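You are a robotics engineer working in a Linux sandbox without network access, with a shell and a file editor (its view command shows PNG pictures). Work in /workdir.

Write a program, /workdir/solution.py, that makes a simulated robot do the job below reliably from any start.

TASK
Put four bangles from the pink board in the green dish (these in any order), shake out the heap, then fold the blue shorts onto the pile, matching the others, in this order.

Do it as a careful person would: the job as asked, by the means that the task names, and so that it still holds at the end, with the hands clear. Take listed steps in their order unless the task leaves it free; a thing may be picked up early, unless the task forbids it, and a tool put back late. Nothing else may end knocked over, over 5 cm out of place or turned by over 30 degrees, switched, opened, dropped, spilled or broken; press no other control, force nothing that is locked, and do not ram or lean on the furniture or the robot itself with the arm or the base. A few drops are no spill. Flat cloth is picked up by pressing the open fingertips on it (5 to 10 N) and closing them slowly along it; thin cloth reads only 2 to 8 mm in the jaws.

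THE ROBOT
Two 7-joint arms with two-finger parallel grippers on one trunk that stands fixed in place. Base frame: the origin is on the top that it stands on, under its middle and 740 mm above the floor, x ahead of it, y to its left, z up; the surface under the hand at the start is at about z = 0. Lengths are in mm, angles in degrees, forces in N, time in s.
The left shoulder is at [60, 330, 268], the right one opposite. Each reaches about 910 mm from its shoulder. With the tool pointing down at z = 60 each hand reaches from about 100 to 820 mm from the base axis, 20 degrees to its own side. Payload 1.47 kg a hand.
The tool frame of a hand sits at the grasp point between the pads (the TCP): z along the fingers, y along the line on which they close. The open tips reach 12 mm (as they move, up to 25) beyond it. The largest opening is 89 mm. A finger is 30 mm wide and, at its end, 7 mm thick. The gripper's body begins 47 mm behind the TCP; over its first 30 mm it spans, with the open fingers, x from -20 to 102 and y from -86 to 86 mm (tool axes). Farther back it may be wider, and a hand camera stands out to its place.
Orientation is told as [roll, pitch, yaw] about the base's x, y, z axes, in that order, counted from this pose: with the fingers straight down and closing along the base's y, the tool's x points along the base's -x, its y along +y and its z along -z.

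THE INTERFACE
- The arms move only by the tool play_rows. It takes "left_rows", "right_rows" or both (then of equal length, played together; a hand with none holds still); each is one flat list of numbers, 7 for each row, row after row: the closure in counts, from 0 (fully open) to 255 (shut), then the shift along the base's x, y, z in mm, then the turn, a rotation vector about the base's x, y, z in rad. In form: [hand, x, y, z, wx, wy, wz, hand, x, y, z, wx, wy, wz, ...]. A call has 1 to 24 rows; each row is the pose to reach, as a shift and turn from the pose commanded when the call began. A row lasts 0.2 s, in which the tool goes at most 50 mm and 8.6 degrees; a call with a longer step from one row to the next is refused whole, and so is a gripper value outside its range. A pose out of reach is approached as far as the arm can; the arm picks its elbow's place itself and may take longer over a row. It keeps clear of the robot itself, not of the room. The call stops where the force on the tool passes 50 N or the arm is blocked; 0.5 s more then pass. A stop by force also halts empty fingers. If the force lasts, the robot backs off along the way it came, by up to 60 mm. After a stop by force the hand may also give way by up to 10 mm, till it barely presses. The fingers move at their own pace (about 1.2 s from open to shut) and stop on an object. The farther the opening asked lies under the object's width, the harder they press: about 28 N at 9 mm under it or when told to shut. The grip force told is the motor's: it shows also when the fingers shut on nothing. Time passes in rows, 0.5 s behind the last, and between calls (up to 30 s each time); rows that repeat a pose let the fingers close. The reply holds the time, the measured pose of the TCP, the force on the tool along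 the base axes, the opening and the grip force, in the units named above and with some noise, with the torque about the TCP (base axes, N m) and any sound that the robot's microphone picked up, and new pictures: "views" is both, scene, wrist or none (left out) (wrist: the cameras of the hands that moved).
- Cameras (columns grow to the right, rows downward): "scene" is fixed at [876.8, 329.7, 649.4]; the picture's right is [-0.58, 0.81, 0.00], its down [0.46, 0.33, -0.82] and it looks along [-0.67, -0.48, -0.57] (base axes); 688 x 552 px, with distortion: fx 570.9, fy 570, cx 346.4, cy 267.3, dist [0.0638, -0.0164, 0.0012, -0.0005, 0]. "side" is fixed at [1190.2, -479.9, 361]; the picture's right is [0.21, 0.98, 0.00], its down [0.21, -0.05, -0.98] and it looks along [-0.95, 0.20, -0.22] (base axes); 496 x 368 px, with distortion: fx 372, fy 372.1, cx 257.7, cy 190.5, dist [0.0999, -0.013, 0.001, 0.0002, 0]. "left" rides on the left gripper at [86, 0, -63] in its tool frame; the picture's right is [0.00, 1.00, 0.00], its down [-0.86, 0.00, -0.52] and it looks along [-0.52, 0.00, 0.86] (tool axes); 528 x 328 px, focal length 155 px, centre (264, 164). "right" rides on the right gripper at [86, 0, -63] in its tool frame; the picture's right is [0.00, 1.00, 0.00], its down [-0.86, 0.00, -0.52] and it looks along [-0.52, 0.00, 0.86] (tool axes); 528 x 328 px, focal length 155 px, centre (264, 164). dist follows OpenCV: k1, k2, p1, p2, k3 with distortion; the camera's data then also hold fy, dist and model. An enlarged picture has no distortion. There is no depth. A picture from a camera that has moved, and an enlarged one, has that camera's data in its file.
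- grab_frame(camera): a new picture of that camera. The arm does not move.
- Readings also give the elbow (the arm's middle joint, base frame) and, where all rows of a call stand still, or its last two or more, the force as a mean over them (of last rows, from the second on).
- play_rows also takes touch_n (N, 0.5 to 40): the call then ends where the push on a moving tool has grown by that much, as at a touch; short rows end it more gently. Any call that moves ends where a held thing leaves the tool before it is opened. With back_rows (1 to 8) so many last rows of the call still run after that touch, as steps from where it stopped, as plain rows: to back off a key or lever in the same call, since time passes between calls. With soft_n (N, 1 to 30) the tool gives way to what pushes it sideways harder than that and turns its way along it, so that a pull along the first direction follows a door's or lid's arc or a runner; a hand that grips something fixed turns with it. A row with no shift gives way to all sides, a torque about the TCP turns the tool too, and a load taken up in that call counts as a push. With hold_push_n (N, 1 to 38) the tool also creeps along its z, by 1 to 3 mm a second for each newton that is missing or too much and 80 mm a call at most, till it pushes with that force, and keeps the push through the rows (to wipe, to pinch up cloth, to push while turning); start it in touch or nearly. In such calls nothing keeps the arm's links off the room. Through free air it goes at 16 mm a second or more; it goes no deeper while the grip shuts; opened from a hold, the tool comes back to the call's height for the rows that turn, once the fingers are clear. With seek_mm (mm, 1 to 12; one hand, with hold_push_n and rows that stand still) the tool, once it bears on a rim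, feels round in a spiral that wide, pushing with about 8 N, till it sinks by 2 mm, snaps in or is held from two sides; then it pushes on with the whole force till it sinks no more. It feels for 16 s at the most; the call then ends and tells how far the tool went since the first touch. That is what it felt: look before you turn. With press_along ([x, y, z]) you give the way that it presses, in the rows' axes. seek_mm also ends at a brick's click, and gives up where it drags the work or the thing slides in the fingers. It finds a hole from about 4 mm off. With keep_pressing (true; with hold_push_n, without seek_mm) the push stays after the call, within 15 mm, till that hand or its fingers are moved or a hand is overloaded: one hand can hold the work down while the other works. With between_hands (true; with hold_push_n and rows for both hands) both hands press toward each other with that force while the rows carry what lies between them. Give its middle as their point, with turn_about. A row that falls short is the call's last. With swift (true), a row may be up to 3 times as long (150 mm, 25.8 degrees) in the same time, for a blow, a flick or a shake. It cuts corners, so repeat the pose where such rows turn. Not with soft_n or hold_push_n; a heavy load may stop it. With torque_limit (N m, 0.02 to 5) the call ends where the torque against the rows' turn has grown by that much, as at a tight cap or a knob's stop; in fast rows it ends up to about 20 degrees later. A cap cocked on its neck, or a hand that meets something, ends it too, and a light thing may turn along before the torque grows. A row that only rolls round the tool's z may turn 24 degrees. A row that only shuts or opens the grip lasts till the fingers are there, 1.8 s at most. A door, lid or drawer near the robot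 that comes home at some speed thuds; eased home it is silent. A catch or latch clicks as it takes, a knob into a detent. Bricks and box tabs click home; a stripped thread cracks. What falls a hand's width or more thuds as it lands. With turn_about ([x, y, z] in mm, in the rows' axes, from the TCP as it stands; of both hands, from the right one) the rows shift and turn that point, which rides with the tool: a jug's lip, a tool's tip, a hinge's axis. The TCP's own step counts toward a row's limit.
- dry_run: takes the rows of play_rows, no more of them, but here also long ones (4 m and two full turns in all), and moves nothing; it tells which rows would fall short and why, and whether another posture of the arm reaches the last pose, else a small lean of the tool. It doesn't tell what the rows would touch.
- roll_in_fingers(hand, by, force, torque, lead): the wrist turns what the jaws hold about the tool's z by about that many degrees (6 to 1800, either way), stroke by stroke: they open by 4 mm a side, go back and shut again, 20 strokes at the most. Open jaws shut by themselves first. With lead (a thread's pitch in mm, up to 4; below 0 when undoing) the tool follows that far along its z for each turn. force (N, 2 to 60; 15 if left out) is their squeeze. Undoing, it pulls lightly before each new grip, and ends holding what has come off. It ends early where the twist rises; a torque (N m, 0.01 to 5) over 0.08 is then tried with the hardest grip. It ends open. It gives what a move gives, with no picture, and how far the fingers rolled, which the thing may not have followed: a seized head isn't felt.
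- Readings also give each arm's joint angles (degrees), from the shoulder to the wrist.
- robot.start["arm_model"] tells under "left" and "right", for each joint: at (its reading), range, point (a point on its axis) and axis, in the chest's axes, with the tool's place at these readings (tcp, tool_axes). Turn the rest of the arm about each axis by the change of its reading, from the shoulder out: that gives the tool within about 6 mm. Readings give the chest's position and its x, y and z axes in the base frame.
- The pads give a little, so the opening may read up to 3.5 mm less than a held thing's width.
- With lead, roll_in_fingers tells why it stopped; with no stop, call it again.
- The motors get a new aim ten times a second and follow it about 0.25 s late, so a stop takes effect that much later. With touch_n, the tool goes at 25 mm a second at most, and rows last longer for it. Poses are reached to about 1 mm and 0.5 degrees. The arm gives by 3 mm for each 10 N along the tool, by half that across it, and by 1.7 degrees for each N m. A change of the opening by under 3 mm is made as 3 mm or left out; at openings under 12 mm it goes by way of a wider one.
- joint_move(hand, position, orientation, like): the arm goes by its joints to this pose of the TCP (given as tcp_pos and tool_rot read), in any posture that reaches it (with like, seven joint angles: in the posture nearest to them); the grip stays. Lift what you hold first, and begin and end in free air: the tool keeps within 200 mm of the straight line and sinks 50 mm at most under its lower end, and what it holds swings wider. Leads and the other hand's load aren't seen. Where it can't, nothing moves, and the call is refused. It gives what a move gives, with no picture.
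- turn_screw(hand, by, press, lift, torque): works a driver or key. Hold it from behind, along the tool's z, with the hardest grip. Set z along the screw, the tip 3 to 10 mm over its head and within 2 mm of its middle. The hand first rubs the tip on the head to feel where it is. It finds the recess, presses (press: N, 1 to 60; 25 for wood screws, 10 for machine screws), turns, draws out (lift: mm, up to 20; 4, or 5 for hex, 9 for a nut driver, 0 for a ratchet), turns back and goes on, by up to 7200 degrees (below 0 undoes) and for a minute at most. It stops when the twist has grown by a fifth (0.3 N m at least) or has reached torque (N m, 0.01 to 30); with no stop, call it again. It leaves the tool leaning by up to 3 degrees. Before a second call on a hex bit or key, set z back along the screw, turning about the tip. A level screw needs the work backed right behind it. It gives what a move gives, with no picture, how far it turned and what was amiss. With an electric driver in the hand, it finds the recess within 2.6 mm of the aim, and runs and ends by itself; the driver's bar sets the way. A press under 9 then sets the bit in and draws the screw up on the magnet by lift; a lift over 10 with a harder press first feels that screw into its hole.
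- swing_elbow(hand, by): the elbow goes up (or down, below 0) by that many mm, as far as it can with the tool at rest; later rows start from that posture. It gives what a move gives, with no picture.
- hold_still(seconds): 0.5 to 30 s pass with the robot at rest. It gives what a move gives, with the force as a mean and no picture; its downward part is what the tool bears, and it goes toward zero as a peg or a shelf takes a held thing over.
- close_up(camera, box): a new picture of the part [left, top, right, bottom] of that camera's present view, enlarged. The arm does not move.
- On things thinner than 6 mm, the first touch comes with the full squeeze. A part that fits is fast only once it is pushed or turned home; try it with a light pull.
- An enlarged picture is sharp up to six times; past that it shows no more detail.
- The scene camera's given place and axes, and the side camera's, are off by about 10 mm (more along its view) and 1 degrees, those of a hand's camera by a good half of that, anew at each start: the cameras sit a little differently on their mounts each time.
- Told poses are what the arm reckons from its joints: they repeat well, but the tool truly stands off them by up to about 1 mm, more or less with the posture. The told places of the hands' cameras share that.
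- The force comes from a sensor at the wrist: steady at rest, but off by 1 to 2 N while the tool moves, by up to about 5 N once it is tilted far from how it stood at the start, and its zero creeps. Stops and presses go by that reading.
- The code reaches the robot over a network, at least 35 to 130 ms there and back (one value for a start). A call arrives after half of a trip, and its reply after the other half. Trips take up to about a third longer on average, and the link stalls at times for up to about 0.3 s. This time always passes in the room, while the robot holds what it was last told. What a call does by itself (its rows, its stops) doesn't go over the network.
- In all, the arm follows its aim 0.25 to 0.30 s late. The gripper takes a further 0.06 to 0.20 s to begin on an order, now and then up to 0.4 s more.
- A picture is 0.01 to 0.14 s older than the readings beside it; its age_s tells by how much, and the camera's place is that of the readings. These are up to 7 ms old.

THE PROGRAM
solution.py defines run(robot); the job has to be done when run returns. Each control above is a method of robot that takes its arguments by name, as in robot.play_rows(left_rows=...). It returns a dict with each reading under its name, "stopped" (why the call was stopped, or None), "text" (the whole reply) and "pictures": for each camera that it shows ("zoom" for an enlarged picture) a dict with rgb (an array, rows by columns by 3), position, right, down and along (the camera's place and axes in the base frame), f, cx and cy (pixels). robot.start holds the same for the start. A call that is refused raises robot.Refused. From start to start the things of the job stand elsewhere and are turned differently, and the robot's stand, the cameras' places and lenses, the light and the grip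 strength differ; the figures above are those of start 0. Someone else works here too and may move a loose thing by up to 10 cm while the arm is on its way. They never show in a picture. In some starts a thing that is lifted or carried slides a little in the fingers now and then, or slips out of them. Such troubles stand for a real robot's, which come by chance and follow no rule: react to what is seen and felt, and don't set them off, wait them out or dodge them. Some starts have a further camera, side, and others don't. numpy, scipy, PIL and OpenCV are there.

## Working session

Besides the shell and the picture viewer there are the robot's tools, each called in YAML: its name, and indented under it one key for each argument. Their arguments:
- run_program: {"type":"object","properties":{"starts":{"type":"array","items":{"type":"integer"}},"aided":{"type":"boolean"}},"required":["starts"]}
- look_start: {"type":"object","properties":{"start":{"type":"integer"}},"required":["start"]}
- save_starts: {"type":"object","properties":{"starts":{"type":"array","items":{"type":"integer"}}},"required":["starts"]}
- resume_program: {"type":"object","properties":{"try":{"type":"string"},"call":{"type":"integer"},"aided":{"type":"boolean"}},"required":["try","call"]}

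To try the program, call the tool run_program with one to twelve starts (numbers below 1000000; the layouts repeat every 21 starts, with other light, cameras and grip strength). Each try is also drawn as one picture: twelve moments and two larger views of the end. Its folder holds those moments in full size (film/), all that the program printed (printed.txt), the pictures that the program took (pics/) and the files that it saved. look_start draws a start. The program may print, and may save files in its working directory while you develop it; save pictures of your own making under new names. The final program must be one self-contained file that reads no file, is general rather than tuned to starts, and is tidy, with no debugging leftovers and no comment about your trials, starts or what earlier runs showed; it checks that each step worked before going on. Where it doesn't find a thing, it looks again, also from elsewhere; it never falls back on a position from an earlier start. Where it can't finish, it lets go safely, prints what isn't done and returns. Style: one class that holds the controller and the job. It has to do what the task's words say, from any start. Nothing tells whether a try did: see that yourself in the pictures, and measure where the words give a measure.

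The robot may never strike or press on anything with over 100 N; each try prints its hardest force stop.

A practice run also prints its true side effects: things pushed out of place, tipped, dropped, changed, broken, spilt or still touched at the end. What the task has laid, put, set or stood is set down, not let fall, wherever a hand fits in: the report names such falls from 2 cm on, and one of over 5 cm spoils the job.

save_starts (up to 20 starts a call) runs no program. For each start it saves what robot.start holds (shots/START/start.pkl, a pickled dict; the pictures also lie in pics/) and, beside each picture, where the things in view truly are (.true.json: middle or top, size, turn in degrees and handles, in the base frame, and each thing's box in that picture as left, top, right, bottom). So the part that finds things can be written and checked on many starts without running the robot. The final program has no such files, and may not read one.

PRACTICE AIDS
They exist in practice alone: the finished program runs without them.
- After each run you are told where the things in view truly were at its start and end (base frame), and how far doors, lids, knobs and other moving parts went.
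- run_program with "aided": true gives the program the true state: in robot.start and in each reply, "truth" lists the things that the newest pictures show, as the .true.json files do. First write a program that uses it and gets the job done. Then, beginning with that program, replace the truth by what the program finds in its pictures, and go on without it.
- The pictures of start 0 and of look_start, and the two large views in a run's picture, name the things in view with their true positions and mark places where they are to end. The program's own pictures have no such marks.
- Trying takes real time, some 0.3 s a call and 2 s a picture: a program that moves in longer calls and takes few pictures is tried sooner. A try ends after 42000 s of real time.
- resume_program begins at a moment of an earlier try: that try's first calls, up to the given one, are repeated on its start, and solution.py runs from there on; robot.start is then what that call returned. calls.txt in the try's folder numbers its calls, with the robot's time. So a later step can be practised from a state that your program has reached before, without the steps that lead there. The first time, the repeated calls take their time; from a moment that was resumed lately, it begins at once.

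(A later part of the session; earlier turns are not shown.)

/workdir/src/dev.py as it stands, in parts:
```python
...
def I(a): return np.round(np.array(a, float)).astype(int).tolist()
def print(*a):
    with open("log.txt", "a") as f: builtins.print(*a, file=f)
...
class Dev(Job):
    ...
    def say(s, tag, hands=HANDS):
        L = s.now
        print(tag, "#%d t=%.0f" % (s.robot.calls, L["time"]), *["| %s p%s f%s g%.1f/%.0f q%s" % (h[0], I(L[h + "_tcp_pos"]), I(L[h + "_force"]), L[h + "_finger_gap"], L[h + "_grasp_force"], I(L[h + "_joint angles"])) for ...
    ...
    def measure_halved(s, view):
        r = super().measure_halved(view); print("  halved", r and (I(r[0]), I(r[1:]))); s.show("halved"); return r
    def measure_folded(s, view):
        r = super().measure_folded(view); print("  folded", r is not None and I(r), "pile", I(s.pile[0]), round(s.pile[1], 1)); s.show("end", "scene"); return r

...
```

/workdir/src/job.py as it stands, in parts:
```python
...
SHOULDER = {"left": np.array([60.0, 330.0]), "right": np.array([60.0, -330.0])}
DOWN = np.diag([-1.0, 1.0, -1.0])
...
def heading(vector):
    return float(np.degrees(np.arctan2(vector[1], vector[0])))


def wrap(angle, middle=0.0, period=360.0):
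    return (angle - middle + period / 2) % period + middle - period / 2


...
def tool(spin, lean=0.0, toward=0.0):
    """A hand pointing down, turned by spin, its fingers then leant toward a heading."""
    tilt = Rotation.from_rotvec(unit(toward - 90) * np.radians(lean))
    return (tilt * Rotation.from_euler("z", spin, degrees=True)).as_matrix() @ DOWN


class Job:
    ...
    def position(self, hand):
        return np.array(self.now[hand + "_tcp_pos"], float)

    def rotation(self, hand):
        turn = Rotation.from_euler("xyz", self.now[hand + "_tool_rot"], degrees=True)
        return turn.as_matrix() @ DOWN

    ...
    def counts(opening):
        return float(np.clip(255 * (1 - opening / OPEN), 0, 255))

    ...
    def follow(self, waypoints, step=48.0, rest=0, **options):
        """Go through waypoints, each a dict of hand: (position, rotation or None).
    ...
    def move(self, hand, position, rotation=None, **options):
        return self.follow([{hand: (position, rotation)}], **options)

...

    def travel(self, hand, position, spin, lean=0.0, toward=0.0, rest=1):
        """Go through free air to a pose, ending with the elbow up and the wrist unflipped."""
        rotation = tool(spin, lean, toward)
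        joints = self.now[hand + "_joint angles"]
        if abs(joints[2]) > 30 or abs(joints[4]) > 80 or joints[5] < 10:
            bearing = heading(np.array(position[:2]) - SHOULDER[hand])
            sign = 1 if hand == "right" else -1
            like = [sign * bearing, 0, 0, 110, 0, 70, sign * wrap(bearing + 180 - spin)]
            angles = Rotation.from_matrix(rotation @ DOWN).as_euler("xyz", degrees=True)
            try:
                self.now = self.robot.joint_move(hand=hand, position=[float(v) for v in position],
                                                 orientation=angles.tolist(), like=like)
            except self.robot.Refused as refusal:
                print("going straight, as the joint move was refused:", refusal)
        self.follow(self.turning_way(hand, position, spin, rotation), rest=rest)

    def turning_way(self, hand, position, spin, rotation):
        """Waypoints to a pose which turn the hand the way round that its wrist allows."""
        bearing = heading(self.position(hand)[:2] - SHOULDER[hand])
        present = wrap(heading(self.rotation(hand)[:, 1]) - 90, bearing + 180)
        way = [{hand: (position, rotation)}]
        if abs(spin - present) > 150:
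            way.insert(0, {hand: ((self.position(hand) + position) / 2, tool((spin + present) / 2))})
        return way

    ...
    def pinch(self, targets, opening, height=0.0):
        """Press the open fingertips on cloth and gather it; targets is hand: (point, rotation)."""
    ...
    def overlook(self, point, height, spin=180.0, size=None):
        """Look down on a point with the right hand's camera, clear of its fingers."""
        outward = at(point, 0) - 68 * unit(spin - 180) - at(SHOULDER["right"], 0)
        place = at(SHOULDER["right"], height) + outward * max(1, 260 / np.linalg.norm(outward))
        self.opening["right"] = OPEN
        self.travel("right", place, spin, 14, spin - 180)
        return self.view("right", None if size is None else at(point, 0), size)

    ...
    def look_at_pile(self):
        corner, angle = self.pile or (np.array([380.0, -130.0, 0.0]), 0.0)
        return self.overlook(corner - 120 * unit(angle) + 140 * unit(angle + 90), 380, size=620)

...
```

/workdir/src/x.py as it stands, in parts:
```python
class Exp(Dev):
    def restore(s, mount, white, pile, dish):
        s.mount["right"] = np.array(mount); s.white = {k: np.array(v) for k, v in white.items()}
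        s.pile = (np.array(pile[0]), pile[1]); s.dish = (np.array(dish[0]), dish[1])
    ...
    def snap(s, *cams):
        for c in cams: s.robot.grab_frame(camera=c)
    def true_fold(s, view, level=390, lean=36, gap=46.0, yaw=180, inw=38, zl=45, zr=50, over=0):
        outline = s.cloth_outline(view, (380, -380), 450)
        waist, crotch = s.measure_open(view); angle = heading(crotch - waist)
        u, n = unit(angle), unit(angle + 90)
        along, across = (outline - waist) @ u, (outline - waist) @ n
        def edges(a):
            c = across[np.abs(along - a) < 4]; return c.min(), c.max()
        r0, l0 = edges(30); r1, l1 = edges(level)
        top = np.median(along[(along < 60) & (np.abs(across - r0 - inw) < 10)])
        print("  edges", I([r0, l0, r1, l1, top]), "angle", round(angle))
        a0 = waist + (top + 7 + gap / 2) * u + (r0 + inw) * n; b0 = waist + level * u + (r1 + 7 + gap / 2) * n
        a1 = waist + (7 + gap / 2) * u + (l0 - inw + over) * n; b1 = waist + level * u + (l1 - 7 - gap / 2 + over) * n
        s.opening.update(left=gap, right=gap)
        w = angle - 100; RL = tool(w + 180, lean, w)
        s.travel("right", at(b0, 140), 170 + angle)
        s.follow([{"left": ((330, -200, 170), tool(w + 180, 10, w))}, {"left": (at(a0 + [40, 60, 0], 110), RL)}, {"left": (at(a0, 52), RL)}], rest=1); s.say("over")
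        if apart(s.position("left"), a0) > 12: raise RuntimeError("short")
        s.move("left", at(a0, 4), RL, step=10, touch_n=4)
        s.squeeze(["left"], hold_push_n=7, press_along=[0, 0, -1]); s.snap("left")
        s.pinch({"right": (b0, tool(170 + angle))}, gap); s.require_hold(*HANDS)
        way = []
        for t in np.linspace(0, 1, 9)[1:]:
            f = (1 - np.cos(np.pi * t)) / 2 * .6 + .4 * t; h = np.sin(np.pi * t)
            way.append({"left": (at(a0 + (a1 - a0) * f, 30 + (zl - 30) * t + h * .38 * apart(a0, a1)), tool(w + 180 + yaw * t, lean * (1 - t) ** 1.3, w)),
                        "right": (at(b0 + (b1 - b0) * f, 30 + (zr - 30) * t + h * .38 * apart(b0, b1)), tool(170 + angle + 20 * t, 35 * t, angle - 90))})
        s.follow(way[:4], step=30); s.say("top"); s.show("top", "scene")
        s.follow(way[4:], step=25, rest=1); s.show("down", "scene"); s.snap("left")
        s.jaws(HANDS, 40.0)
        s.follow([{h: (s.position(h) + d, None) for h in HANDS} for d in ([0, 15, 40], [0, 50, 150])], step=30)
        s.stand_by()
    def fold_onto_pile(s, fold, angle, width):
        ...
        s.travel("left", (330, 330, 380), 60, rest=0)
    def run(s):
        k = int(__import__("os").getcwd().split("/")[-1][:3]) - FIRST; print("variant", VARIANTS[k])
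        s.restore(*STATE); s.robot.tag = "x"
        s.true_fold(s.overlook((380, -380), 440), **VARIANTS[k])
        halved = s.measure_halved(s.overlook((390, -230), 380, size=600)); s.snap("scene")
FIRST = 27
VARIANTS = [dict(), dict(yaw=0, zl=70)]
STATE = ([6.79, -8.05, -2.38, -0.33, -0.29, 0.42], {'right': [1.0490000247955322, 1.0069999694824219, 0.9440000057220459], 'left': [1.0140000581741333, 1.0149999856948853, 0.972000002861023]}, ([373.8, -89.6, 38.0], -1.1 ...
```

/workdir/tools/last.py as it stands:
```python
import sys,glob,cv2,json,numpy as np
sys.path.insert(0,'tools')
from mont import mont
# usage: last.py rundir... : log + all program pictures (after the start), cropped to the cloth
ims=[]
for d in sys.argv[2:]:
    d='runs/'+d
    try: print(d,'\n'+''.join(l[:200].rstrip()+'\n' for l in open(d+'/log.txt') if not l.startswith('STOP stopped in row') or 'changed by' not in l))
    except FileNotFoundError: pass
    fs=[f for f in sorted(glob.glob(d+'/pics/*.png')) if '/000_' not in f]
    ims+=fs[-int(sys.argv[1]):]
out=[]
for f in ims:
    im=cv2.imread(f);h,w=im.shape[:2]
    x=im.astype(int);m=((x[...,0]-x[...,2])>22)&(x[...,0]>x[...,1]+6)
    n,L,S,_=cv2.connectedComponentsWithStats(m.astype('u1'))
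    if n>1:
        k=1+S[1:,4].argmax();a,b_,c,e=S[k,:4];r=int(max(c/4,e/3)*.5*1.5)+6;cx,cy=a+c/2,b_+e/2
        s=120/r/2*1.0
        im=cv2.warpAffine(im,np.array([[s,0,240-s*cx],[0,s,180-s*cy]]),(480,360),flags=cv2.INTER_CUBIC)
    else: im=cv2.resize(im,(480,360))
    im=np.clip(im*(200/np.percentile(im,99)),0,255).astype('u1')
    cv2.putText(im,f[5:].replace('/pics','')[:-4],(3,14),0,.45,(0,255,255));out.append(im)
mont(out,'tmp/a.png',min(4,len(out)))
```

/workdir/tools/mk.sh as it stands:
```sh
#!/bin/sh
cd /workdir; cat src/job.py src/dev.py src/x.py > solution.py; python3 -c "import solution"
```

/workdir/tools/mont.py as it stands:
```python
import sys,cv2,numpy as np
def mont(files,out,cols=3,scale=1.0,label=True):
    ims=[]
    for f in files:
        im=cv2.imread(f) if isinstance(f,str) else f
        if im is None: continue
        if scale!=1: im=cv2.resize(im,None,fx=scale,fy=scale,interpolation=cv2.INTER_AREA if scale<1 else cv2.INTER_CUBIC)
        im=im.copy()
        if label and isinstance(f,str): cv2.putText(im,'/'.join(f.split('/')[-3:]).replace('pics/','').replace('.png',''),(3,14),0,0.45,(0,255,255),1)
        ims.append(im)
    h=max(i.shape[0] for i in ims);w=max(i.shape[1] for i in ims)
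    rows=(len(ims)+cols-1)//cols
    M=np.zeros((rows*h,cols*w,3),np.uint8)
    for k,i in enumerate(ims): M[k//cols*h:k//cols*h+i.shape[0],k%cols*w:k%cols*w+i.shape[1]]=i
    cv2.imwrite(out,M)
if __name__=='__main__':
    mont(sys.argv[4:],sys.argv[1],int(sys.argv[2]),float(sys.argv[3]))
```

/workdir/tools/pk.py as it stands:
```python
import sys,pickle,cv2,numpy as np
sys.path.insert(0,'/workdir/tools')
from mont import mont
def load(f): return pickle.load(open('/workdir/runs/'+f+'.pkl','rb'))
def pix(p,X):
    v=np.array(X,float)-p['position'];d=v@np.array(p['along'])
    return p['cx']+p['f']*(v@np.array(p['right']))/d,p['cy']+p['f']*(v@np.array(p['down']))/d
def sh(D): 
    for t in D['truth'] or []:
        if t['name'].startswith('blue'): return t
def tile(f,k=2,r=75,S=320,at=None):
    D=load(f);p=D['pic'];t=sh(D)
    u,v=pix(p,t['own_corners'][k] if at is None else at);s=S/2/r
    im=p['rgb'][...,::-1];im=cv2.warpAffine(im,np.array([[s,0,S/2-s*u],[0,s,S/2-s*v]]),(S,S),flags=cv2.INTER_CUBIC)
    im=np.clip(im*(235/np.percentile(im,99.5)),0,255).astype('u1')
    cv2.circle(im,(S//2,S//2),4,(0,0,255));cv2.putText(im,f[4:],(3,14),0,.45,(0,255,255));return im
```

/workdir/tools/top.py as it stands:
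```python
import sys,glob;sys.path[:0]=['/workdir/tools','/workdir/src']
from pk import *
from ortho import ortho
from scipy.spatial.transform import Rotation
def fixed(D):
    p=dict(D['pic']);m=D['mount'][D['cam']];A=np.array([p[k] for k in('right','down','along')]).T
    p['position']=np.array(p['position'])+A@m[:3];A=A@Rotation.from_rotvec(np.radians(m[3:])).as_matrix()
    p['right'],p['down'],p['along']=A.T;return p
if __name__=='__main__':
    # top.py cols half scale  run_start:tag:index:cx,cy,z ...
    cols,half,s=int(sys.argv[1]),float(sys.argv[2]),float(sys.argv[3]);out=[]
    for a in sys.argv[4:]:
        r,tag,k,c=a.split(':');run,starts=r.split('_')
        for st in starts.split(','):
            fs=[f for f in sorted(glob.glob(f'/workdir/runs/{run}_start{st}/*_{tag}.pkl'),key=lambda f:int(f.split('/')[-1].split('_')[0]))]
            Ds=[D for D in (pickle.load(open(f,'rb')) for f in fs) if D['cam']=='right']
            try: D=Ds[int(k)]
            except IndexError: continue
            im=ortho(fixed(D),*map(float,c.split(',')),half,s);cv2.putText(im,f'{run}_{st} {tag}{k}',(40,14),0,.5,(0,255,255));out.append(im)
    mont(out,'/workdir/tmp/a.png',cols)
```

resume_program:
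  try: "024_start7"
  call: 153
  aided: true

```text
start 7: the program ran to its end; ended at 244 s after 4 calls; force stops 0; side effects: none; picture: runs/027_start7/film.png
truly, at the start (base frame, mm): bangle middle [428.0, -74.0, 15.0], turned -92.0 degrees; keep dish top [480.0, 144.0, 10.0], turned 88.0 degrees; bangle middle [536.0, -79.0, 15.0], turned 91.0 degrees; bangle middle [427.0, 8.0, 15.0], turned -92.0 degrees; bangle middle [526.0, 16.0, 15.0], turned -70.0 degrees; blue denim shorts middle [166.0, -776.0, 30.0], its own corners (two of the hem, then the upper outer ends) [[79.0, -813.0, 2.0], [196.0, -830.0, -5.0], [221.0, -770.0, 3.0], [67.0, -679.0, 6.0]], the middle of its top edge [232.0, -693.0, 1.0], 24% lying open; green dish middle [480.0, 144.0, 19.0], turned 88.0 degrees; pink board middle [325.0, 60.0, 3.0], turned 88.0 degrees; folded cream shorts middle [240.0, 70.0, 34.0], turned 89.0 degrees; folded black shorts middle [249.0, 70.0, 15.0], turned 87.0 degrees
truly, at the end (base frame, mm): bangle middle [515.0, 173.0, 19.0], turned -70.0 degrees; keep dish top [480.0, 144.0, 10.0], turned 88.0 degrees; bangle middle [453.0, 177.0, 19.0], turned -105.0 degrees; bangle middle [512.0, 110.0, 19.0], turned -48.0 degrees; bangle middle [449.0, 113.0, 19.0], turned 91.0 degrees; blue denim shorts middle [414.0, -355.0, 3.0], its own corners (two of the hem, then the upper outer ends) [[602.0, -645.0, 33.0], [636.0, -84.0, -57.0], [200.0, -165.0, 21.0], [160.0, -512.0, 16.0]], the middle of its top edge [184.0, -319.0, 2.0], 90% lying open; folded cream shorts middle [240.0, 70.0, 34.0], turned 89.0 degrees; folded black shorts middle [249.0, 70.0, 15.0], turned 87.0 degrees; pink board middle [325.0, 60.0, 3.0], turned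 88.0 degrees
```

```bash
cd /workdir; cut -c1-260 runs/027_start7/log.txt
```

```text
variant {}
  open [[186, -332, 0], [468, -356, 0]]
   flat own [[602, -645, 33], [636, -84, -57], [200, -165, 21], [160, -512, 16]] neck [184, -319, 2] open 0.9 top 44.0 box [[647, -90, -48], [203, -149, 10], [160, -512, 16], [611, -649, 22]]
  edges [-179, 187, -290, 299, -6] angle -5
over #4 t=244 | l p[302, -266, 152] f[-1, 0, 0] g46.4/0 q[51, 29, 16, 97, 5, 42, -44] | r p[552, -625, 140] f[0, 0, 0] g45.6/0 q[-160, -47, 111, 96, 46, 70, -44]
Traceback (most recent call last):
  File "solution.py", line 951, in run
    try: job.run()
         ~~~~~~~^^
  File "solution.py", line 1022, in run
    s.true_fold(s.overlook((380, -380), 440), **VARIANTS[k])
    ~~~~~~~~~~~^^^^^^^^^^^^^^^^^^^^^^^^^^^^^^^^^^^^^^^^^^^^^
  File "solution.py", line 979, in true_fold
    if apart(s.position("left"), a0) > 12: raise RuntimeError("short")
                                           ^^^^^^^^^^^^^^^^^^^^^^^^^^^
RuntimeError: short
```

```bash
cd /workdir && cp src/x.py src/x_fold.py && python3 - <<'E'
s=open('src/x.py').read()
a=s.index('    def run(s)');b=s.index('STATE =')
s=s[:a]+'''    def jm(s, hand, position, spin, lean=0, toward=0, like=None):
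        bearing = heading(np.array(position[:2]) - SHOULDER[hand]); sign = 1 if hand == "right" else -1
        like = like or [sign * bearing, 20, 0, 90, 0, 70, sign * wrap(bearing + 180 - spin)]
        angles = Rotation.from_matrix(tool(spin, lean, toward) @ DOWN).as_euler("xyz", degrees=True)
        try: s.now = s.robot.joint_move(hand=hand, position=[float(v) for v in position], orientation=angles.tolist(), like=like)
        except s.robot.Refused as e: print("refused", e)
    def dry(s, hand, p, R):
        row = [s.counts(s.opening[hand]), *(np.array(p) - s.position(hand)), *Rotation.from_matrix(R @ s.rotation(hand).T).as_rotvec()]
        print("  dry", I(p), s.robot.dry_run(**{hand + "_rows": [float(v) for v in row]})["text"][:300])
    def el(s, tag):
        s.say(tag); print("     elbows", I(s.now["left_elbow"]), I(s.now["right_elbow"]))
    def run(s):
        s.restore(*STATE); s.robot.tag = "x"; s.el("start")
        s.overlook((380, -380), 440); s.el("look")
        s.jm("right", (552, -625, 140), 165); s.el("jm")
        s.move("right", (552, -625, 80)); s.el("down")
        s.move("left", (330, -200, 170), tool(75, 10, -105)); s.el("l1")
        for lean in (25, 35, 45):
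            for w in (-90, -105, -120): s.dry("left", (200, -480, 60), tool(w + 180, lean, w))
        s.move("left", (240, -420, 110), tool(75, 36, -105)); s.el("l2")
        s.move("left", (200, -480, 70), tool(75, 36, -105), rest=1); s.el("l3"); s.snap("scene")
        s.follow([{"left": ((210, -330, 150), tool(165, 15, -105)), "right": ((560, -370, 240), tool(175, 17, -95))}]); s.el("mid"); s.snap("scene")
        s.follow([{"left": ((225, -190, 80), tool(255, 0, -105)), "right": ((590, -100, 90), tool(185, 35, -95))}]); s.el("end"); s.snap("scene")
'''+s[b:]
open('src/x.py','w').write(s)
E
sh tools/mk.sh
```

```text
(no output)
```

resume_program:
  try: "024_start7"
  call: 153

```text
start 7: the program ran to its end; ended at 255 s after 21 calls; force stops 0; side effects: none; picture: runs/028_start7/film.png
truly, at the start (base frame, mm): bangle middle [428.0, -74.0, 15.0], turned -92.0 degrees; keep dish top [480.0, 144.0, 10.0], turned 88.0 degrees; bangle middle [536.0, -79.0, 15.0], turned 91.0 degrees; bangle middle [427.0, 8.0, 15.0], turned -92.0 degrees; bangle middle [526.0, 16.0, 15.0], turned -70.0 degrees; blue denim shorts middle [166.0, -776.0, 30.0], its own corners (two of the hem, then the upper outer ends) [[79.0, -813.0, 2.0], [196.0, -830.0, -5.0], [221.0, -770.0, 3.0], [67.0, -679.0, 6.0]], the middle of its top edge [232.0, -693.0, 1.0], 24% lying open; green dish middle [480.0, 144.0, 19.0], turned 88.0 degrees; pink board middle [325.0, 60.0, 3.0], turned 88.0 degrees; folded cream shorts middle [240.0, 70.0, 34.0], turned 89.0 degrees; folded black shorts middle [249.0, 70.0, 15.0], turned 87.0 degrees
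truly, at the end (base frame, mm): bangle middle [515.0, 173.0, 19.0], turned -70.0 degrees; keep dish top [480.0, 144.0, 10.0], turned 88.0 degrees; bangle middle [453.0, 177.0, 19.0], turned -105.0 degrees; bangle middle [512.0, 110.0, 19.0], turned -48.0 degrees; bangle middle [449.0, 113.0, 19.0], turned 91.0 degrees; blue denim shorts middle [414.0, -355.0, 3.0], its own corners (two of the hem, then the upper outer ends) [[602.0, -645.0, 33.0], [636.0, -84.0, -57.0], [200.0, -165.0, 21.0], [160.0, -512.0, 16.0]], the middle of its top edge [184.0, -319.0, 2.0], 90% lying open; folded black shorts middle [249.0, 70.0, 15.0], turned 87.0 degrees; folded cream shorts middle [240.0, 70.0, 34.0], turned 89.0 degrees; pink board middle [325.0, 60.0, 3.0], turned 88.0 degrees; green dish middle [480.0, 144.0, 19.0], turned 88.0 degrees; pink mailer front wall middle [303.0, 0.0, -268.0], turned to 0.0 degrees (shut 90.0, open 0.0); hanger frame middle [154.0, -94.0, -346.0], turned 90.0 degrees; hanger board middle [154.0, -125.0, -357.0], turned 90.0 degrees
truly, parts that move: pink mailer front wall turns from 90 (shut) to 0 (open) degrees: 0 at the start, 0 to 0 on the way, 0 at the end
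```

```bash
cd /workdir; cut -c1-330 runs/028_start7/log.txt
```

```text
start #0 t=235 | l p[350, 130, 280] f[0, 0, 0] g88.8/0 q[35, -24, -1, 132, 0, 72, 5] | r p[238, -525, 192] f[0, 0, 0] g50.4/0 q[-78, -46, 27, 157, 21, 67, -102]
     elbows [0, 373, 556] [47, -151, 505]
look #2 t=237 | l p[350, 130, 280] f[0, 0, 0] g88.8/0 q[35, -24, -1, 132, 0, 72, 5] | r p[315, -380, 439] f[0, 0, 0] g88.8/0 q[-82, -61, 23, 121, 35, 109, -54]
     elbows [0, 373, 556] [46, -97, 453]
  joint_move right [-82, -61, 23, 121, 35, 109, -54] -> [-21, 25, -12, 99, 6, 56, -20] None
jm #3 t=240 | l p[350, 130, 280] f[0, 0, 0] g88.8/0 q[35, -24, -1, 132, 0, 72, 5] | r p[553, -625, 140] f[0, 0, 0] g88.8/0 q[-21, 25, -12, 99, 6, 56, -20]
     elbows [0, 373, 556] [216, -400, 512]
down #4 t=241 | l p[350, 130, 280] f[0, 0, 0] g88.8/0 q[35, -24, -1, 132, 0, 72, 5] | r p[551, -625, 80] f[0, 0, 0] g88.8/0 q[-21, 30, -11, 102, 7, 48, -21]
     elbows [0, 373, 556] [234, -408, 496]
l1 #5 t=244 | l p[330, -201, 170] f[0, 0, 1] g88.8/0 q[50, 22, 13, 100, 2, 51, -45] | r p[551, -625, 80] f[0, 0, 0] g88.8/0 q[-21, 30, -11, 102, 7, 48, -21]
     elbows [154, 201, 519] [234, -408, 497]
  dry [200, -480, 60] left hand would fall short: row 1 (row 1: the arm would meet the other arm; short by 70.0 mm and 5.0 degrees; no clear posture reaches the last pose from here; it does with the tool turned by [-30.0, 0.0, 0.0] degrees about the base axes)
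  dry [200, -480, 60] left hand would fall short: row 1 (row 1: the arm is stretched; short by 13.0 mm and 1.0 degrees; no clear posture reaches the last pose from here; it does with the tool turned by [-29.0, 8.0, 0.0] degrees about the base axes)
  dry [200, -480, 60] left hand would fall short: row 1 (row 1: the arm is stretched; short by 34.0 mm and 2.0 degrees; no clear posture reaches the last pose from here; it does with the tool turned by [-28.0, -6.0, 9.0] degrees about the base axes)
  dry [200, -480, 60] every row is in reach
  dry [200, -480, 60] every row is in reach
  dry [200, -480, 60] every row is in reach
  dry [200, -480, 60] every row is in reach
  dry [200, -480, 60] every row is in reach
  dry [200, -480, 60] every row is in reach
l2 #15 t=247 | l p[240, -418, 109] f[0, 0, 1] g88.8/0 q[59, 52, 21, 76, 11, 24, -46] | r p[551, -625, 80] f[0, 0, 0] g88.8/0 q[-21, 30, -11, 102, 7, 48, -21]
     elbows [178, 97, 411] [234, -408, 497]
l3 #16 t=248 | l p[200, -480, 70] f[0, 0, 0] g88.8/0 q[70, 68, 16, 52, 7, 30, -39] | r p[551, -625, 79] f[0, 0, 0] g88.8/0 q[-21, 30, -11, 102, 8, 48, -21]
     elbows [147, 52, 330] [234, -408, 496]
mid #18 t=252 | l p[210, -330, 150] f[0, 0, 1] g88.8/0 q[74, 36, 1, 84, 9, 48, 55] | r p[560, -370, 241] f[0, 0, 0] g88.8/0 q[12, 7, -10, 107, -17, 69, 14]
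     elbows [116, 125, 476] [147, -321, 553]
end #20 t=254 | l p[225, -190, 80] f[0, 0, 1] g88.8/0 q[90, 26, -19, 110, 12, 46, 139] | r p[590, -100, 90] f[-1, -1, 0] g88.8/0 q[34, 48, -1, 72, -26, 85, 37]
     elbows [77, 157, 510] [269, -187, 426]
```

```bash
cd /workdir && cp src/x_fold.py src/x.py && python3 - <<'E'
s=open('src/job.py').read()
a=s.index('    def travel');b=s.index('    def turning_way')
s=s[:a]+'''    def travel(self, hand, position, spin, lean=0.0, toward=0.0, rest=1):
        """Go through free air to a pose, ending with the elbow up and the wrist unflipped."""
        rotation = tool(spin, lean, toward)
        joints = self.now[hand + "_joint angles"]
        if abs(joints[2]) > 20 or abs(joints[4]) > 80 or joints[5] < 10 or joints[1] < -30:
            self.by_joints(hand, position, spin, rotation)
        self.follow(self.turning_way(hand, position, spin, rotation), rest=rest)
        if abs(self.now[hand + "_joint angles"][2]) > 40:
            self.by_joints(hand, position, spin, rotation)

    def by_joints(self, hand, position, spin, rotation):
        bearing = heading(np.array(position[:2]) - SHOULDER[hand])
        sign = 1 if hand == "right" else -1
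        like = [sign * bearing, 0, 0, 110, 0, 70, sign * wrap(bearing + 180 - spin)]
        angles = Rotation.from_matrix(rotation @ DOWN).as_euler("xyz", degrees=True)
        try:
            self.now = self.robot.joint_move(hand=hand, position=[float(v) for v in position],
                                             orientation=angles.tolist(), like=like)
        except self.robot.Refused as refusal:
            print("going straight, as the joint move was refused:", refusal)

'''+s[b:]
open('src/job.py','w').write(s)
s=open('src/x.py').read()
s=s.replace('FIRST = 27','FIRST = 29')
open('src/x.py','w').write(s)
E
sh tools/mk.sh
```

```text
(no output)
```

resume_program:
  try: "024_start7"
  call: 153
  aided: true

```text
start 7: the program ran to its end; ended at 280 s after 25 calls; force stops 0; side effects: none; picture: runs/029_start7/film.png
truly, at the start (base frame, mm): bangle middle [428.0, -74.0, 15.0], turned -92.0 degrees; keep dish top [480.0, 144.0, 10.0], turned 88.0 degrees; bangle middle [536.0, -79.0, 15.0], turned 91.0 degrees; bangle middle [427.0, 8.0, 15.0], turned -92.0 degrees; bangle middle [526.0, 16.0, 15.0], turned -70.0 degrees; blue denim shorts middle [166.0, -776.0, 30.0], its own corners (two of the hem, then the upper outer ends) [[79.0, -813.0, 2.0], [196.0, -830.0, -5.0], [221.0, -770.0, 3.0], [67.0, -679.0, 6.0]], the middle of its top edge [232.0, -693.0, 1.0], 24% lying open; green dish middle [480.0, 144.0, 19.0], turned 88.0 degrees; pink board middle [325.0, 60.0, 3.0], turned 88.0 degrees; folded cream shorts middle [240.0, 70.0, 34.0], turned 89.0 degrees; folded black shorts middle [249.0, 70.0, 15.0], turned 87.0 degrees
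truly, at the end (base frame, mm): bangle middle [515.0, 173.0, 19.0], turned -70.0 degrees; keep dish top [480.0, 144.0, 10.0], turned 88.0 degrees; bangle middle [453.0, 177.0, 19.0], turned -105.0 degrees; bangle middle [512.0, 110.0, 19.0], turned -48.0 degrees; bangle middle [449.0, 113.0, 19.0], turned 91.0 degrees; blue denim shorts middle [390.0, -199.0, 12.0], its own corners (two of the hem, then the upper outer ends) [[615.0, -144.0, 9.0], [642.0, -94.0, -44.0], [186.0, -154.0, 14.0], [222.0, -230.0, 48.0]], the middle of its top edge [169.0, -267.0, 24.0], 40% lying open; folded cream shorts middle [240.0, 70.0, 34.0], turned 89.0 degrees; pink board middle [325.0, 60.0, 3.0], turned 88.0 degrees; folded black shorts middle [249.0, 70.0, 15.0], turned 87.0 degrees; green dish middle [480.0, 144.0, 19.0], turned 88.0 degrees; yellow small plug middle [341.0, 395.0, 6.0], turned 90.0 degrees; yellow lead middle [459.0, 425.0, 2.0]; yellow wide plug middle [340.0, 455.0, 6.0], turned 90.0 degrees
truly, parts that move: pink mailer front wall turns from 90 (shut) to 0 (open) degrees: 0 at the start, 0 to 0 on the way, 0 at the end
```

```bash
cd /workdir; cut -c1-230 runs/029_start7/log.txt; python3 tools/last.py 7 029_start7 >/dev/null
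```

```text
variant {}
  joint_move right [-78, -46, 27, 157, 21, 67, -102] -> [-15, -49, 0, 124, 4, 91, -14] None
  open [[185, -332, 0], [467, -357, 0]]
   flat own [[602, -645, 33], [636, -84, -57], [200, -165, 21], [160, -512, 16]] neck [184, -319, 2] open 0.9 top 44.0 box [[647, -90, -48], [203, -149, 10], [160, -512, 16], [611, -649, 22]]
  edges [-180, 186, -290, 299, -5] angle -5
  joint_move right [-15, -49, 0, 124, 4, 91, -14] -> [-30, 25, -1, 99, 0, 56, -16] None
over #6 t=247 | l p[197, -475, 52] f[0, 0, 1] g46.4/0 q[69, 69, 17, 54, 7, 28, -39] | r p[550, -625, 141] f[0, 0, 0] g45.6/0 q[-30, 24, -1, 100, 0, 56, -16]
  squeezed from z[30] #8 t=252 | l p[200, -476, 31] f[1, 0, 6] g4.8/28 q[69, 71, 17, 53, 7, 25, -40]
  squeezed from z[26] #12 t=258 | r p[552, -626, 27] f[0, 0, 8] g11.2/21 q[-30, 35, -1, 103, 1, 41, -16]
top #13 t=262 | l p[212, -330, 146] f[2, -1, 0] g4.4/28 q[64, 36, 14, 85, -2, 47, 61] | r p[572, -362, 236] f[-2, 0, -1] g10.4/19 q[-2, 10, 7, 104, -19, 70, 16]
   top own [[611, -396, 186], [636, -91, -57], [196, -161, 19], [218, -370, 121]] neck [176, -316, 14] open 0.54 top 229.0 box [[647, -97, -48], [199, -147, 5], [165, -325, 125], [557, -481, 12]]
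   down own [[632, -148, 18], [638, -95, -55], [194, -159, 15], [260, -195, 35]] neck [176, -267, 26] open 0.39 top 54.0 box [[648, -100, -46], [198, -145, 2], [180, -285, 20], [600, -335, 3]]
  opening #17 t=266 | l p[230, -189, 50] f[3, -1, 5] g4.4/28 q[76, 28, -5, 111, 4, 40, 144] | r p[598, -98, 49] f[-4, -1, 0] g3.2/11 q[28, 54, 10, 69, -34, 85, 42]
  joint_move right [18, 68, 68, 40, -79, 123, 43] -> [25, -48, 0, 134, -6, 82, 26] None
  halved None
   halved own [[615, -144, 9], [642, -94, -44], [186, -154, 14], [222, -230, 48]] neck [169, -267, 24] open 0.4 top 59.0 box [[651, -100, -34], [191, -140, 2], [174, -284, 17], [590, -336, 2]]
```

View /workdir/tmp/a.png

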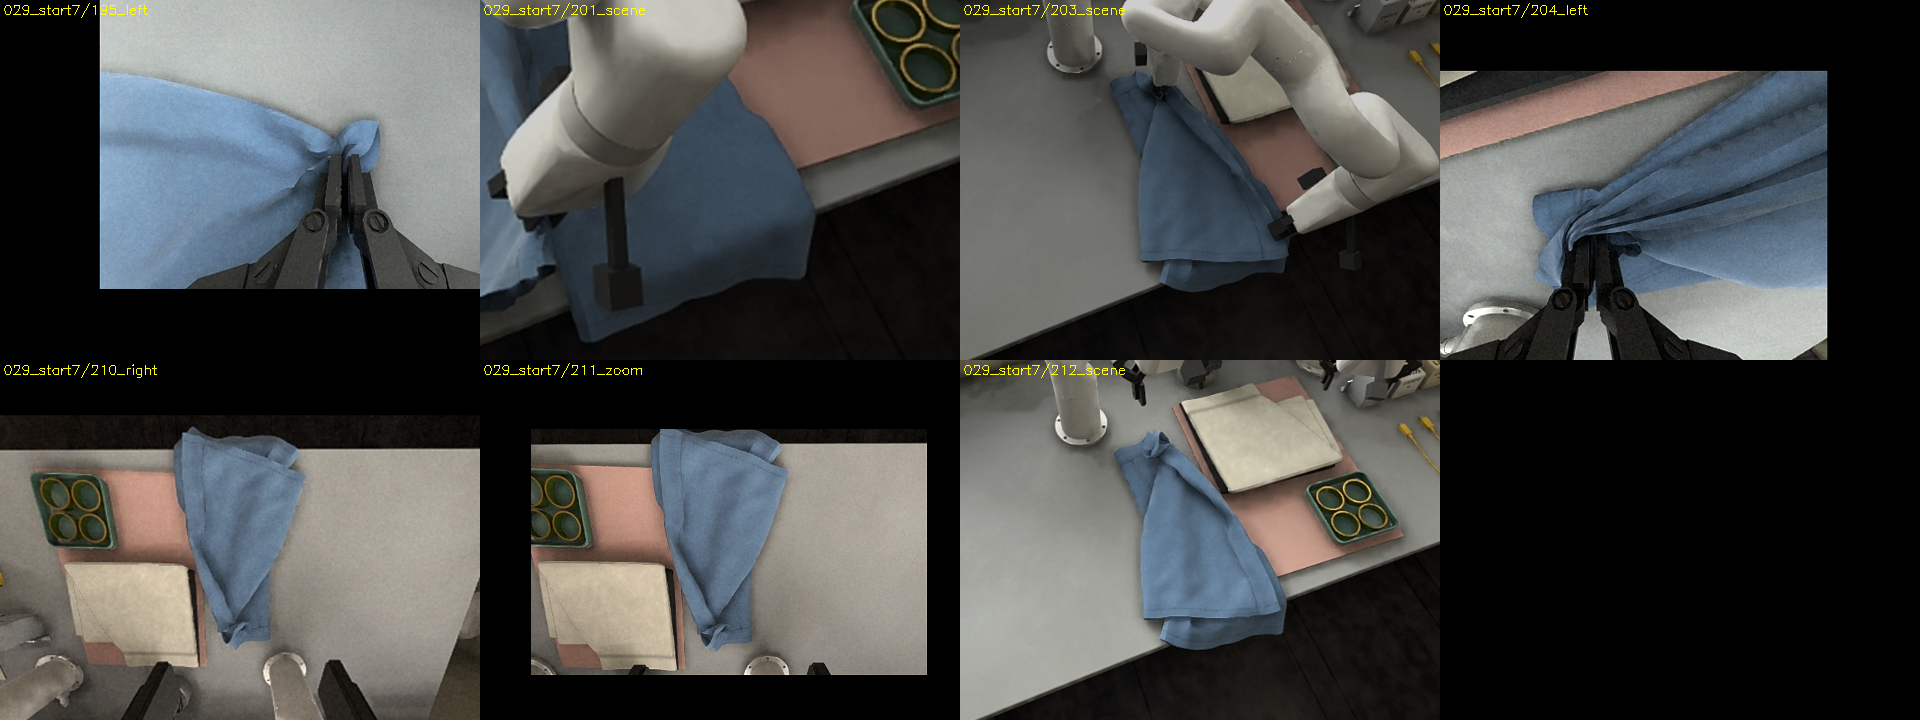

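```bash
cd /workdir; python3 - <<'E'
s=open('src/x.py').read()
s=s.replace("gap=46.0, yaw=180, inw=38, zl=45, zr=50, over=0","gap=40.0, rg=28.0, ri=2, yaw=0, inw=16, zl=55, zr=55, over=0, le=20")
s=s.replace("(r1 + 7 + gap / 2)","(r1 + ri + rg / 2)").replace("(l1 - 7 - gap / 2 + over)","(l1 - ri - rg / 2 + over)")
s=s.replace('s.pinch({"right": (b0, tool(170 + angle))}, gap)','s.pinch({"right": (b0, tool(170 + angle))}, rg); s.snap("right")')
s=s.replace("lean * (1 - t) ** 1.3","lean + (le - lean) * t")
s=s.replace("FIRST = 29","FIRST = 30").replace("[dict(), dict(yaw=0, zl=70)]","[dict(level=330)]")
open('src/x.py','w').write(s)
E
sh tools/mk.sh; python3 tools/top.py 1 330 1.1 029_7:x:0:390,-350,5
```

```text
(no output)
```

View /workdir/tmp/a.png

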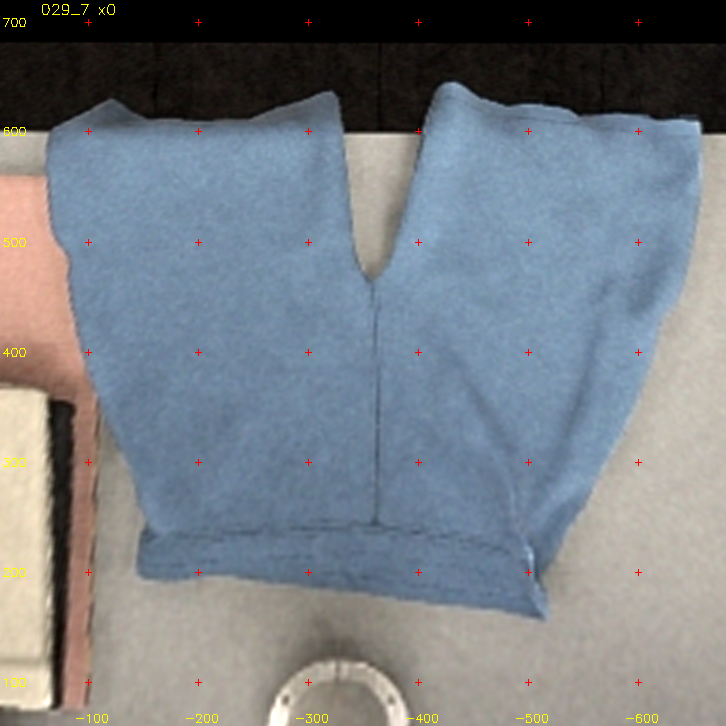

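resume_program:
  try: "024_start7"
  call: 153
  aided: true

```text
start 7: the program ran to its end; ended at 285 s after 26 calls; force stops 0; side effects: none; picture: runs/030_start7/film.png
truly, at the start (base frame, mm): bangle middle [428.0, -74.0, 15.0], turned -92.0 degrees; keep dish top [480.0, 144.0, 10.0], turned 88.0 degrees; bangle middle [536.0, -79.0, 15.0], turned 91.0 degrees; bangle middle [427.0, 8.0, 15.0], turned -92.0 degrees; bangle middle [526.0, 16.0, 15.0], turned -70.0 degrees; blue denim shorts middle [166.0, -776.0, 30.0], its own corners (two of the hem, then the upper outer ends) [[79.0, -813.0, 2.0], [196.0, -830.0, -5.0], [221.0, -770.0, 3.0], [67.0, -679.0, 6.0]], the middle of its top edge [232.0, -693.0, 1.0], 24% lying open; green dish middle [480.0, 144.0, 19.0], turned 88.0 degrees; pink board middle [325.0, 60.0, 3.0], turned 88.0 degrees; folded cream shorts middle [240.0, 70.0, 34.0], turned 89.0 degrees; folded black shorts middle [249.0, 70.0, 15.0], turned 87.0 degrees
truly, at the end (base frame, mm): bangle middle [515.0, 173.0, 19.0], turned -70.0 degrees; keep dish top [480.0, 144.0, 10.0], turned 88.0 degrees; bangle middle [453.0, 177.0, 19.0], turned -105.0 degrees; bangle middle [512.0, 110.0, 19.0], turned -48.0 degrees; bangle middle [449.0, 113.0, 19.0], turned 91.0 degrees; blue denim shorts middle [422.0, -223.0, 7.0], its own corners (two of the hem, then the upper outer ends) [[638.0, -110.0, -17.0], [632.0, -82.0, -60.0], [199.0, -157.0, 15.0], [196.0, -176.0, 33.0]], the middle of its top edge [178.0, -313.0, 2.0], 46% lying open; folded cream shorts middle [240.0, 70.0, 34.0], turned 89.0 degrees; pink board middle [325.0, 60.0, 3.0], turned 88.0 degrees; folded black shorts middle [249.0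, 70.0, 15.0], turned 87.0 degrees; green dish middle [480.0, 144.0, 19.0], turned 88.0 degrees; yellow small plug middle [341.0, 395.0, 6.0], turned 90.0 degrees; yellow lead middle [459.0, 425.0, 2.0]; yellow wide plug middle [340.0, 455.0, 6.0], turned 90.0 degrees
truly, parts that move: pink mailer front wall turns from 90 (shut) to 0 (open) degrees: 0 at the start, 0 to 0 on the way, 0 at the end; pink mailer right front ear turns from 90 (shut) to 0 (open) degrees: -0 at the start, -0 to -0 on the way, -0 at the end
```

```bash
cd /workdir; cut -c1-200 runs/030_start7/log.txt | grep -v joint_move | tail -n +4; python3 tools/last.py 8 030_start7 >/dev/null
```

```text
  edges [-180, 186, -286, 295, -8] angle -5
over #6 t=247 | l p[189, -496, 52] f[0, -1, 1] g39.6/0 q[73, 77, 16, 37, 5, 35, -36] | r p[490, -630, 140] f[0, 0, 0] g40.0/0 q[-21, 16, -14, 112, 5, 52, -23]
  squeezed from z[32] #8 t=256 | l p[192, -497, 32] f[1, 2, 7] g6.8/5 q[73, 82, 16, 32, 5, 36, -38]
  squeezed from z[28] #12 t=266 | r p[491, -631, 27] f[0, -1, 7] g4.0/4 q[-23, 28, -12, 116, 9, 36, -26]
top #14 t=270 | l p[209, -330, 168] f[0, -1, 0] g3.2/27 q[57, 30, 20, 98, 9, 30, -39] | r p[513, -356, 247] f[0, 0, -1] g2.4/28 q[4, -2, 0, 116, -18, 70, 17]
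   top own [[617, -372, 193], [636, -85, -57], [199, -160, 18], [190, -362, 146]] neck [178, -313, 2] open 0.58 top 237.0 box [[647, -90, -49], [203, -145, 6], [170, -380, 45], [633, -440, 2]]
   down own [[637, -108, -9], [634, -83, -58], [199, -156, 15], [205, -189, 33]] neck [178, -313, 2] open 0.46 top 48.0 box [[635, -351, -18], [645, -89, -51], [203, -142, 3], [177, -328, 14]]
  opening #18 t=275 | l p[227, -166, 55] f[0, -1, 0] g3.2/28 q[48, 20, 22, 131, 18, 15, -54] | r p[539, -84, 54] f[-1, -1, 0] g2.4/28 q[30, 44, 11, 84, -32, 81, 48]
  halved ([458, -361, 0], [-6, 278])
   halved own [[638, -110, -17], [632, -82, -60], [199, -157, 15], [196, -176, 33]] neck [178, -313, 2] open 0.46 top 45.0 box [[635, -351, -18], [643, -88, -53], [203, -142, 3], [177, -329, 13]]
```

View /workdir/tmp/a.png

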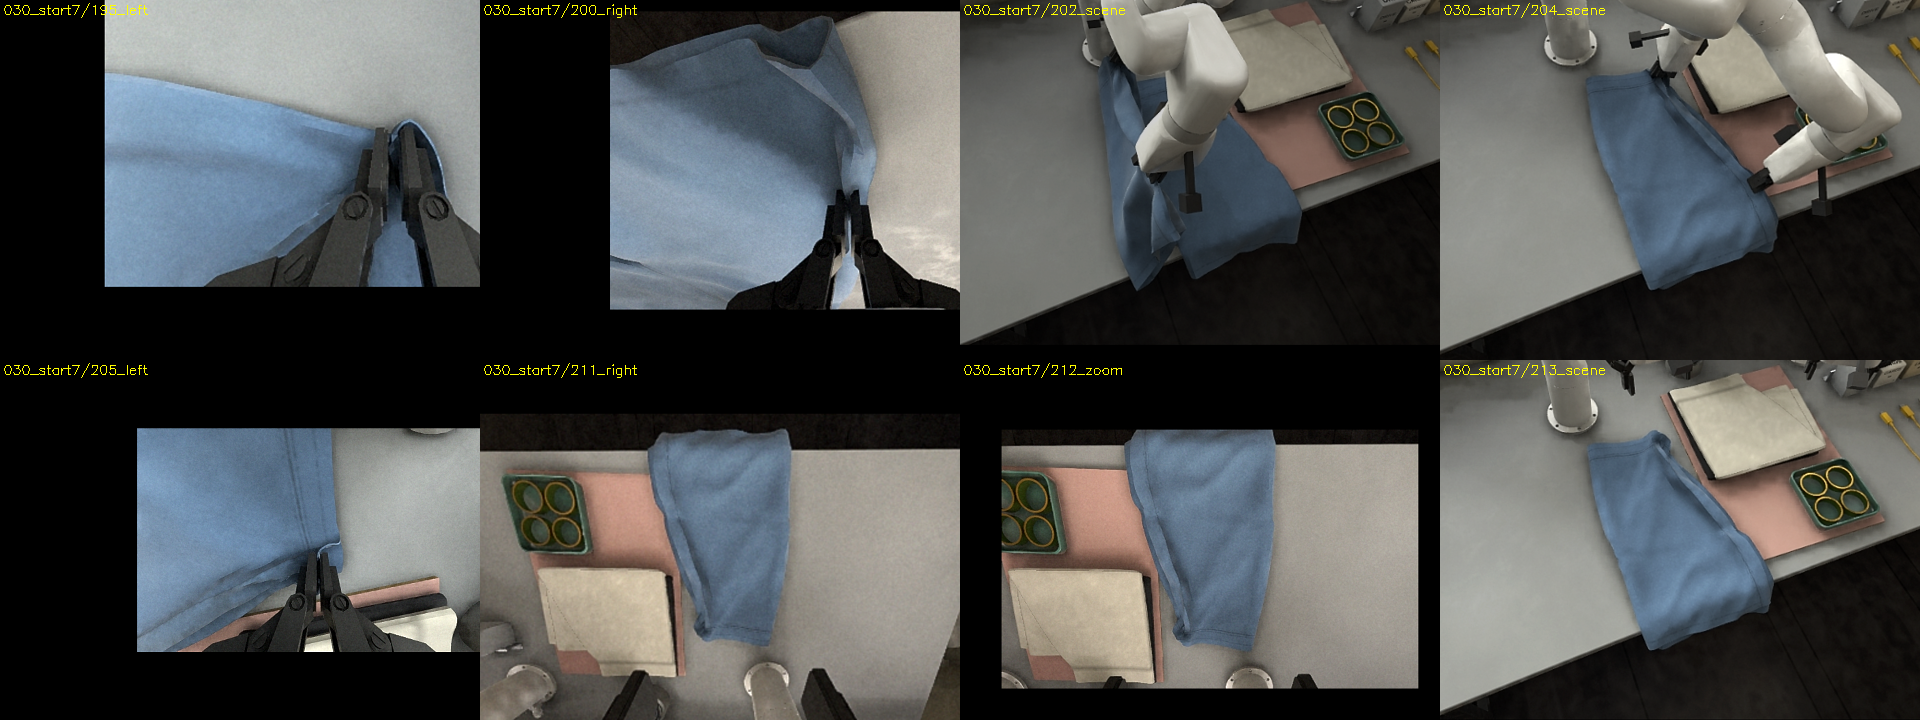

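```bash
cd /workdir; tail -9 runs/030_start7/calls.txt; python3 - <<'E'
s=open('src/x.py').read()
a=s.index('    def run(s)');b=s.index('STATE =')
s=s[:a]+'''    def run(s):
        k = int(__import__("os").getcwd().split("/")[-1][:3]) - FIRST; print("variant", VARIANTS[k])
        s.restore(*STATE); s.robot.tag = "x"
        halved = s.measure_halved(s.overlook((390, -230), 380, size=600))
        s.fold_onto_pile(*halved, **VARIANTS[k])
        s.measure_folded(s.look_at_pile())
FIRST = 31
VARIANTS = [dict()]
'''+s[b:]
open('src/x.py','w').write(s)
E
sh tools/mk.sh
```

```text
171 274.9 s grab_frame
172 276.3 s play_rows
173 278.1 s play_rows
174 280.2 s joint_move
175 281.6 s play_rows
176 284.2 s play_rows
177 284.3 s grab_frame
178 284.4 s close_up
179 284.6 s grab_frame
```

resume_program:
  try: "030_start7"
  call: 175
  aided: true

```text
start 7: the program ran to its end; ended at 322 s after 24 calls; force stops 0; side effects: none; picture: runs/031_start7/film.png
truly, at the start (base frame, mm): bangle middle [428.0, -74.0, 15.0], turned -92.0 degrees; keep dish top [480.0, 144.0, 10.0], turned 88.0 degrees; bangle middle [536.0, -79.0, 15.0], turned 91.0 degrees; bangle middle [427.0, 8.0, 15.0], turned -92.0 degrees; bangle middle [526.0, 16.0, 15.0], turned -70.0 degrees; blue denim shorts middle [166.0, -776.0, 30.0], its own corners (two of the hem, then the upper outer ends) [[79.0, -813.0, 2.0], [196.0, -830.0, -5.0], [221.0, -770.0, 3.0], [67.0, -679.0, 6.0]], the middle of its top edge [232.0, -693.0, 1.0], 24% lying open; green dish middle [480.0, 144.0, 19.0], turned 88.0 degrees; pink board middle [325.0, 60.0, 3.0], turned 88.0 degrees; folded cream shorts middle [240.0, 70.0, 34.0], turned 89.0 degrees; folded black shorts middle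 [249.0, 70.0, 15.0], turned 87.0 degrees
truly, at the end (base frame, mm): bangle middle [515.0, 173.0, 19.0], turned -70.0 degrees; keep dish top [480.0, 144.0, 10.0], turned 88.0 degrees; bangle middle [453.0, 177.0, 19.0], turned -105.0 degrees; bangle middle [512.0, 110.0, 19.0], turned -48.0 degrees; bangle middle [449.0, 113.0, 19.0], turned 91.0 degrees; blue denim shorts middle [255.0, 51.0, 57.0], its own corners (two of the hem, then the upper outer ends) [[229.0, 191.0, 45.0], [172.0, 212.0, 56.0], [88.0, 86.0, 61.0], [112.0, 68.0, 89.0]], the middle of its top edge [100.0, -80.0, 53.0], 33% lying open; folded cream shorts middle [240.0, 70.0, 34.0], turned 89.0 degrees; folded black shorts middle [249.0, 70.0, 15.0], turned 87.0 degrees; yellow small plug middle [341.0, 395.0, 6.0], turned 90.0 degrees; yellow wide plug middle [340.0, 455.0, 6.0], turned 90.0 degrees; pink board middle [325.0, 60.0, 3.0], turned 88.0 degrees; yellow lead middle [459.0, 425.0, 2.0]; white small plug middle [339.0, 509.0, 6.0], turned 90.0 degrees; green dish middle [480.0, 144.0, 19.0], turned 88.0 degrees; white wide plug middle [340.0, 569.0, 6.0], turned 90.0 degrees
truly, parts that move: pink mailer front wall turns from 90 (shut) to 0 (open) degrees: 0 at the start, 0 to 0 on the way, 0 at the end; pink mailer right front ear turns from 90 (shut) to 0 (open) degrees: -0 at the start, -0 to -0 on the way, -0 at the end
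```

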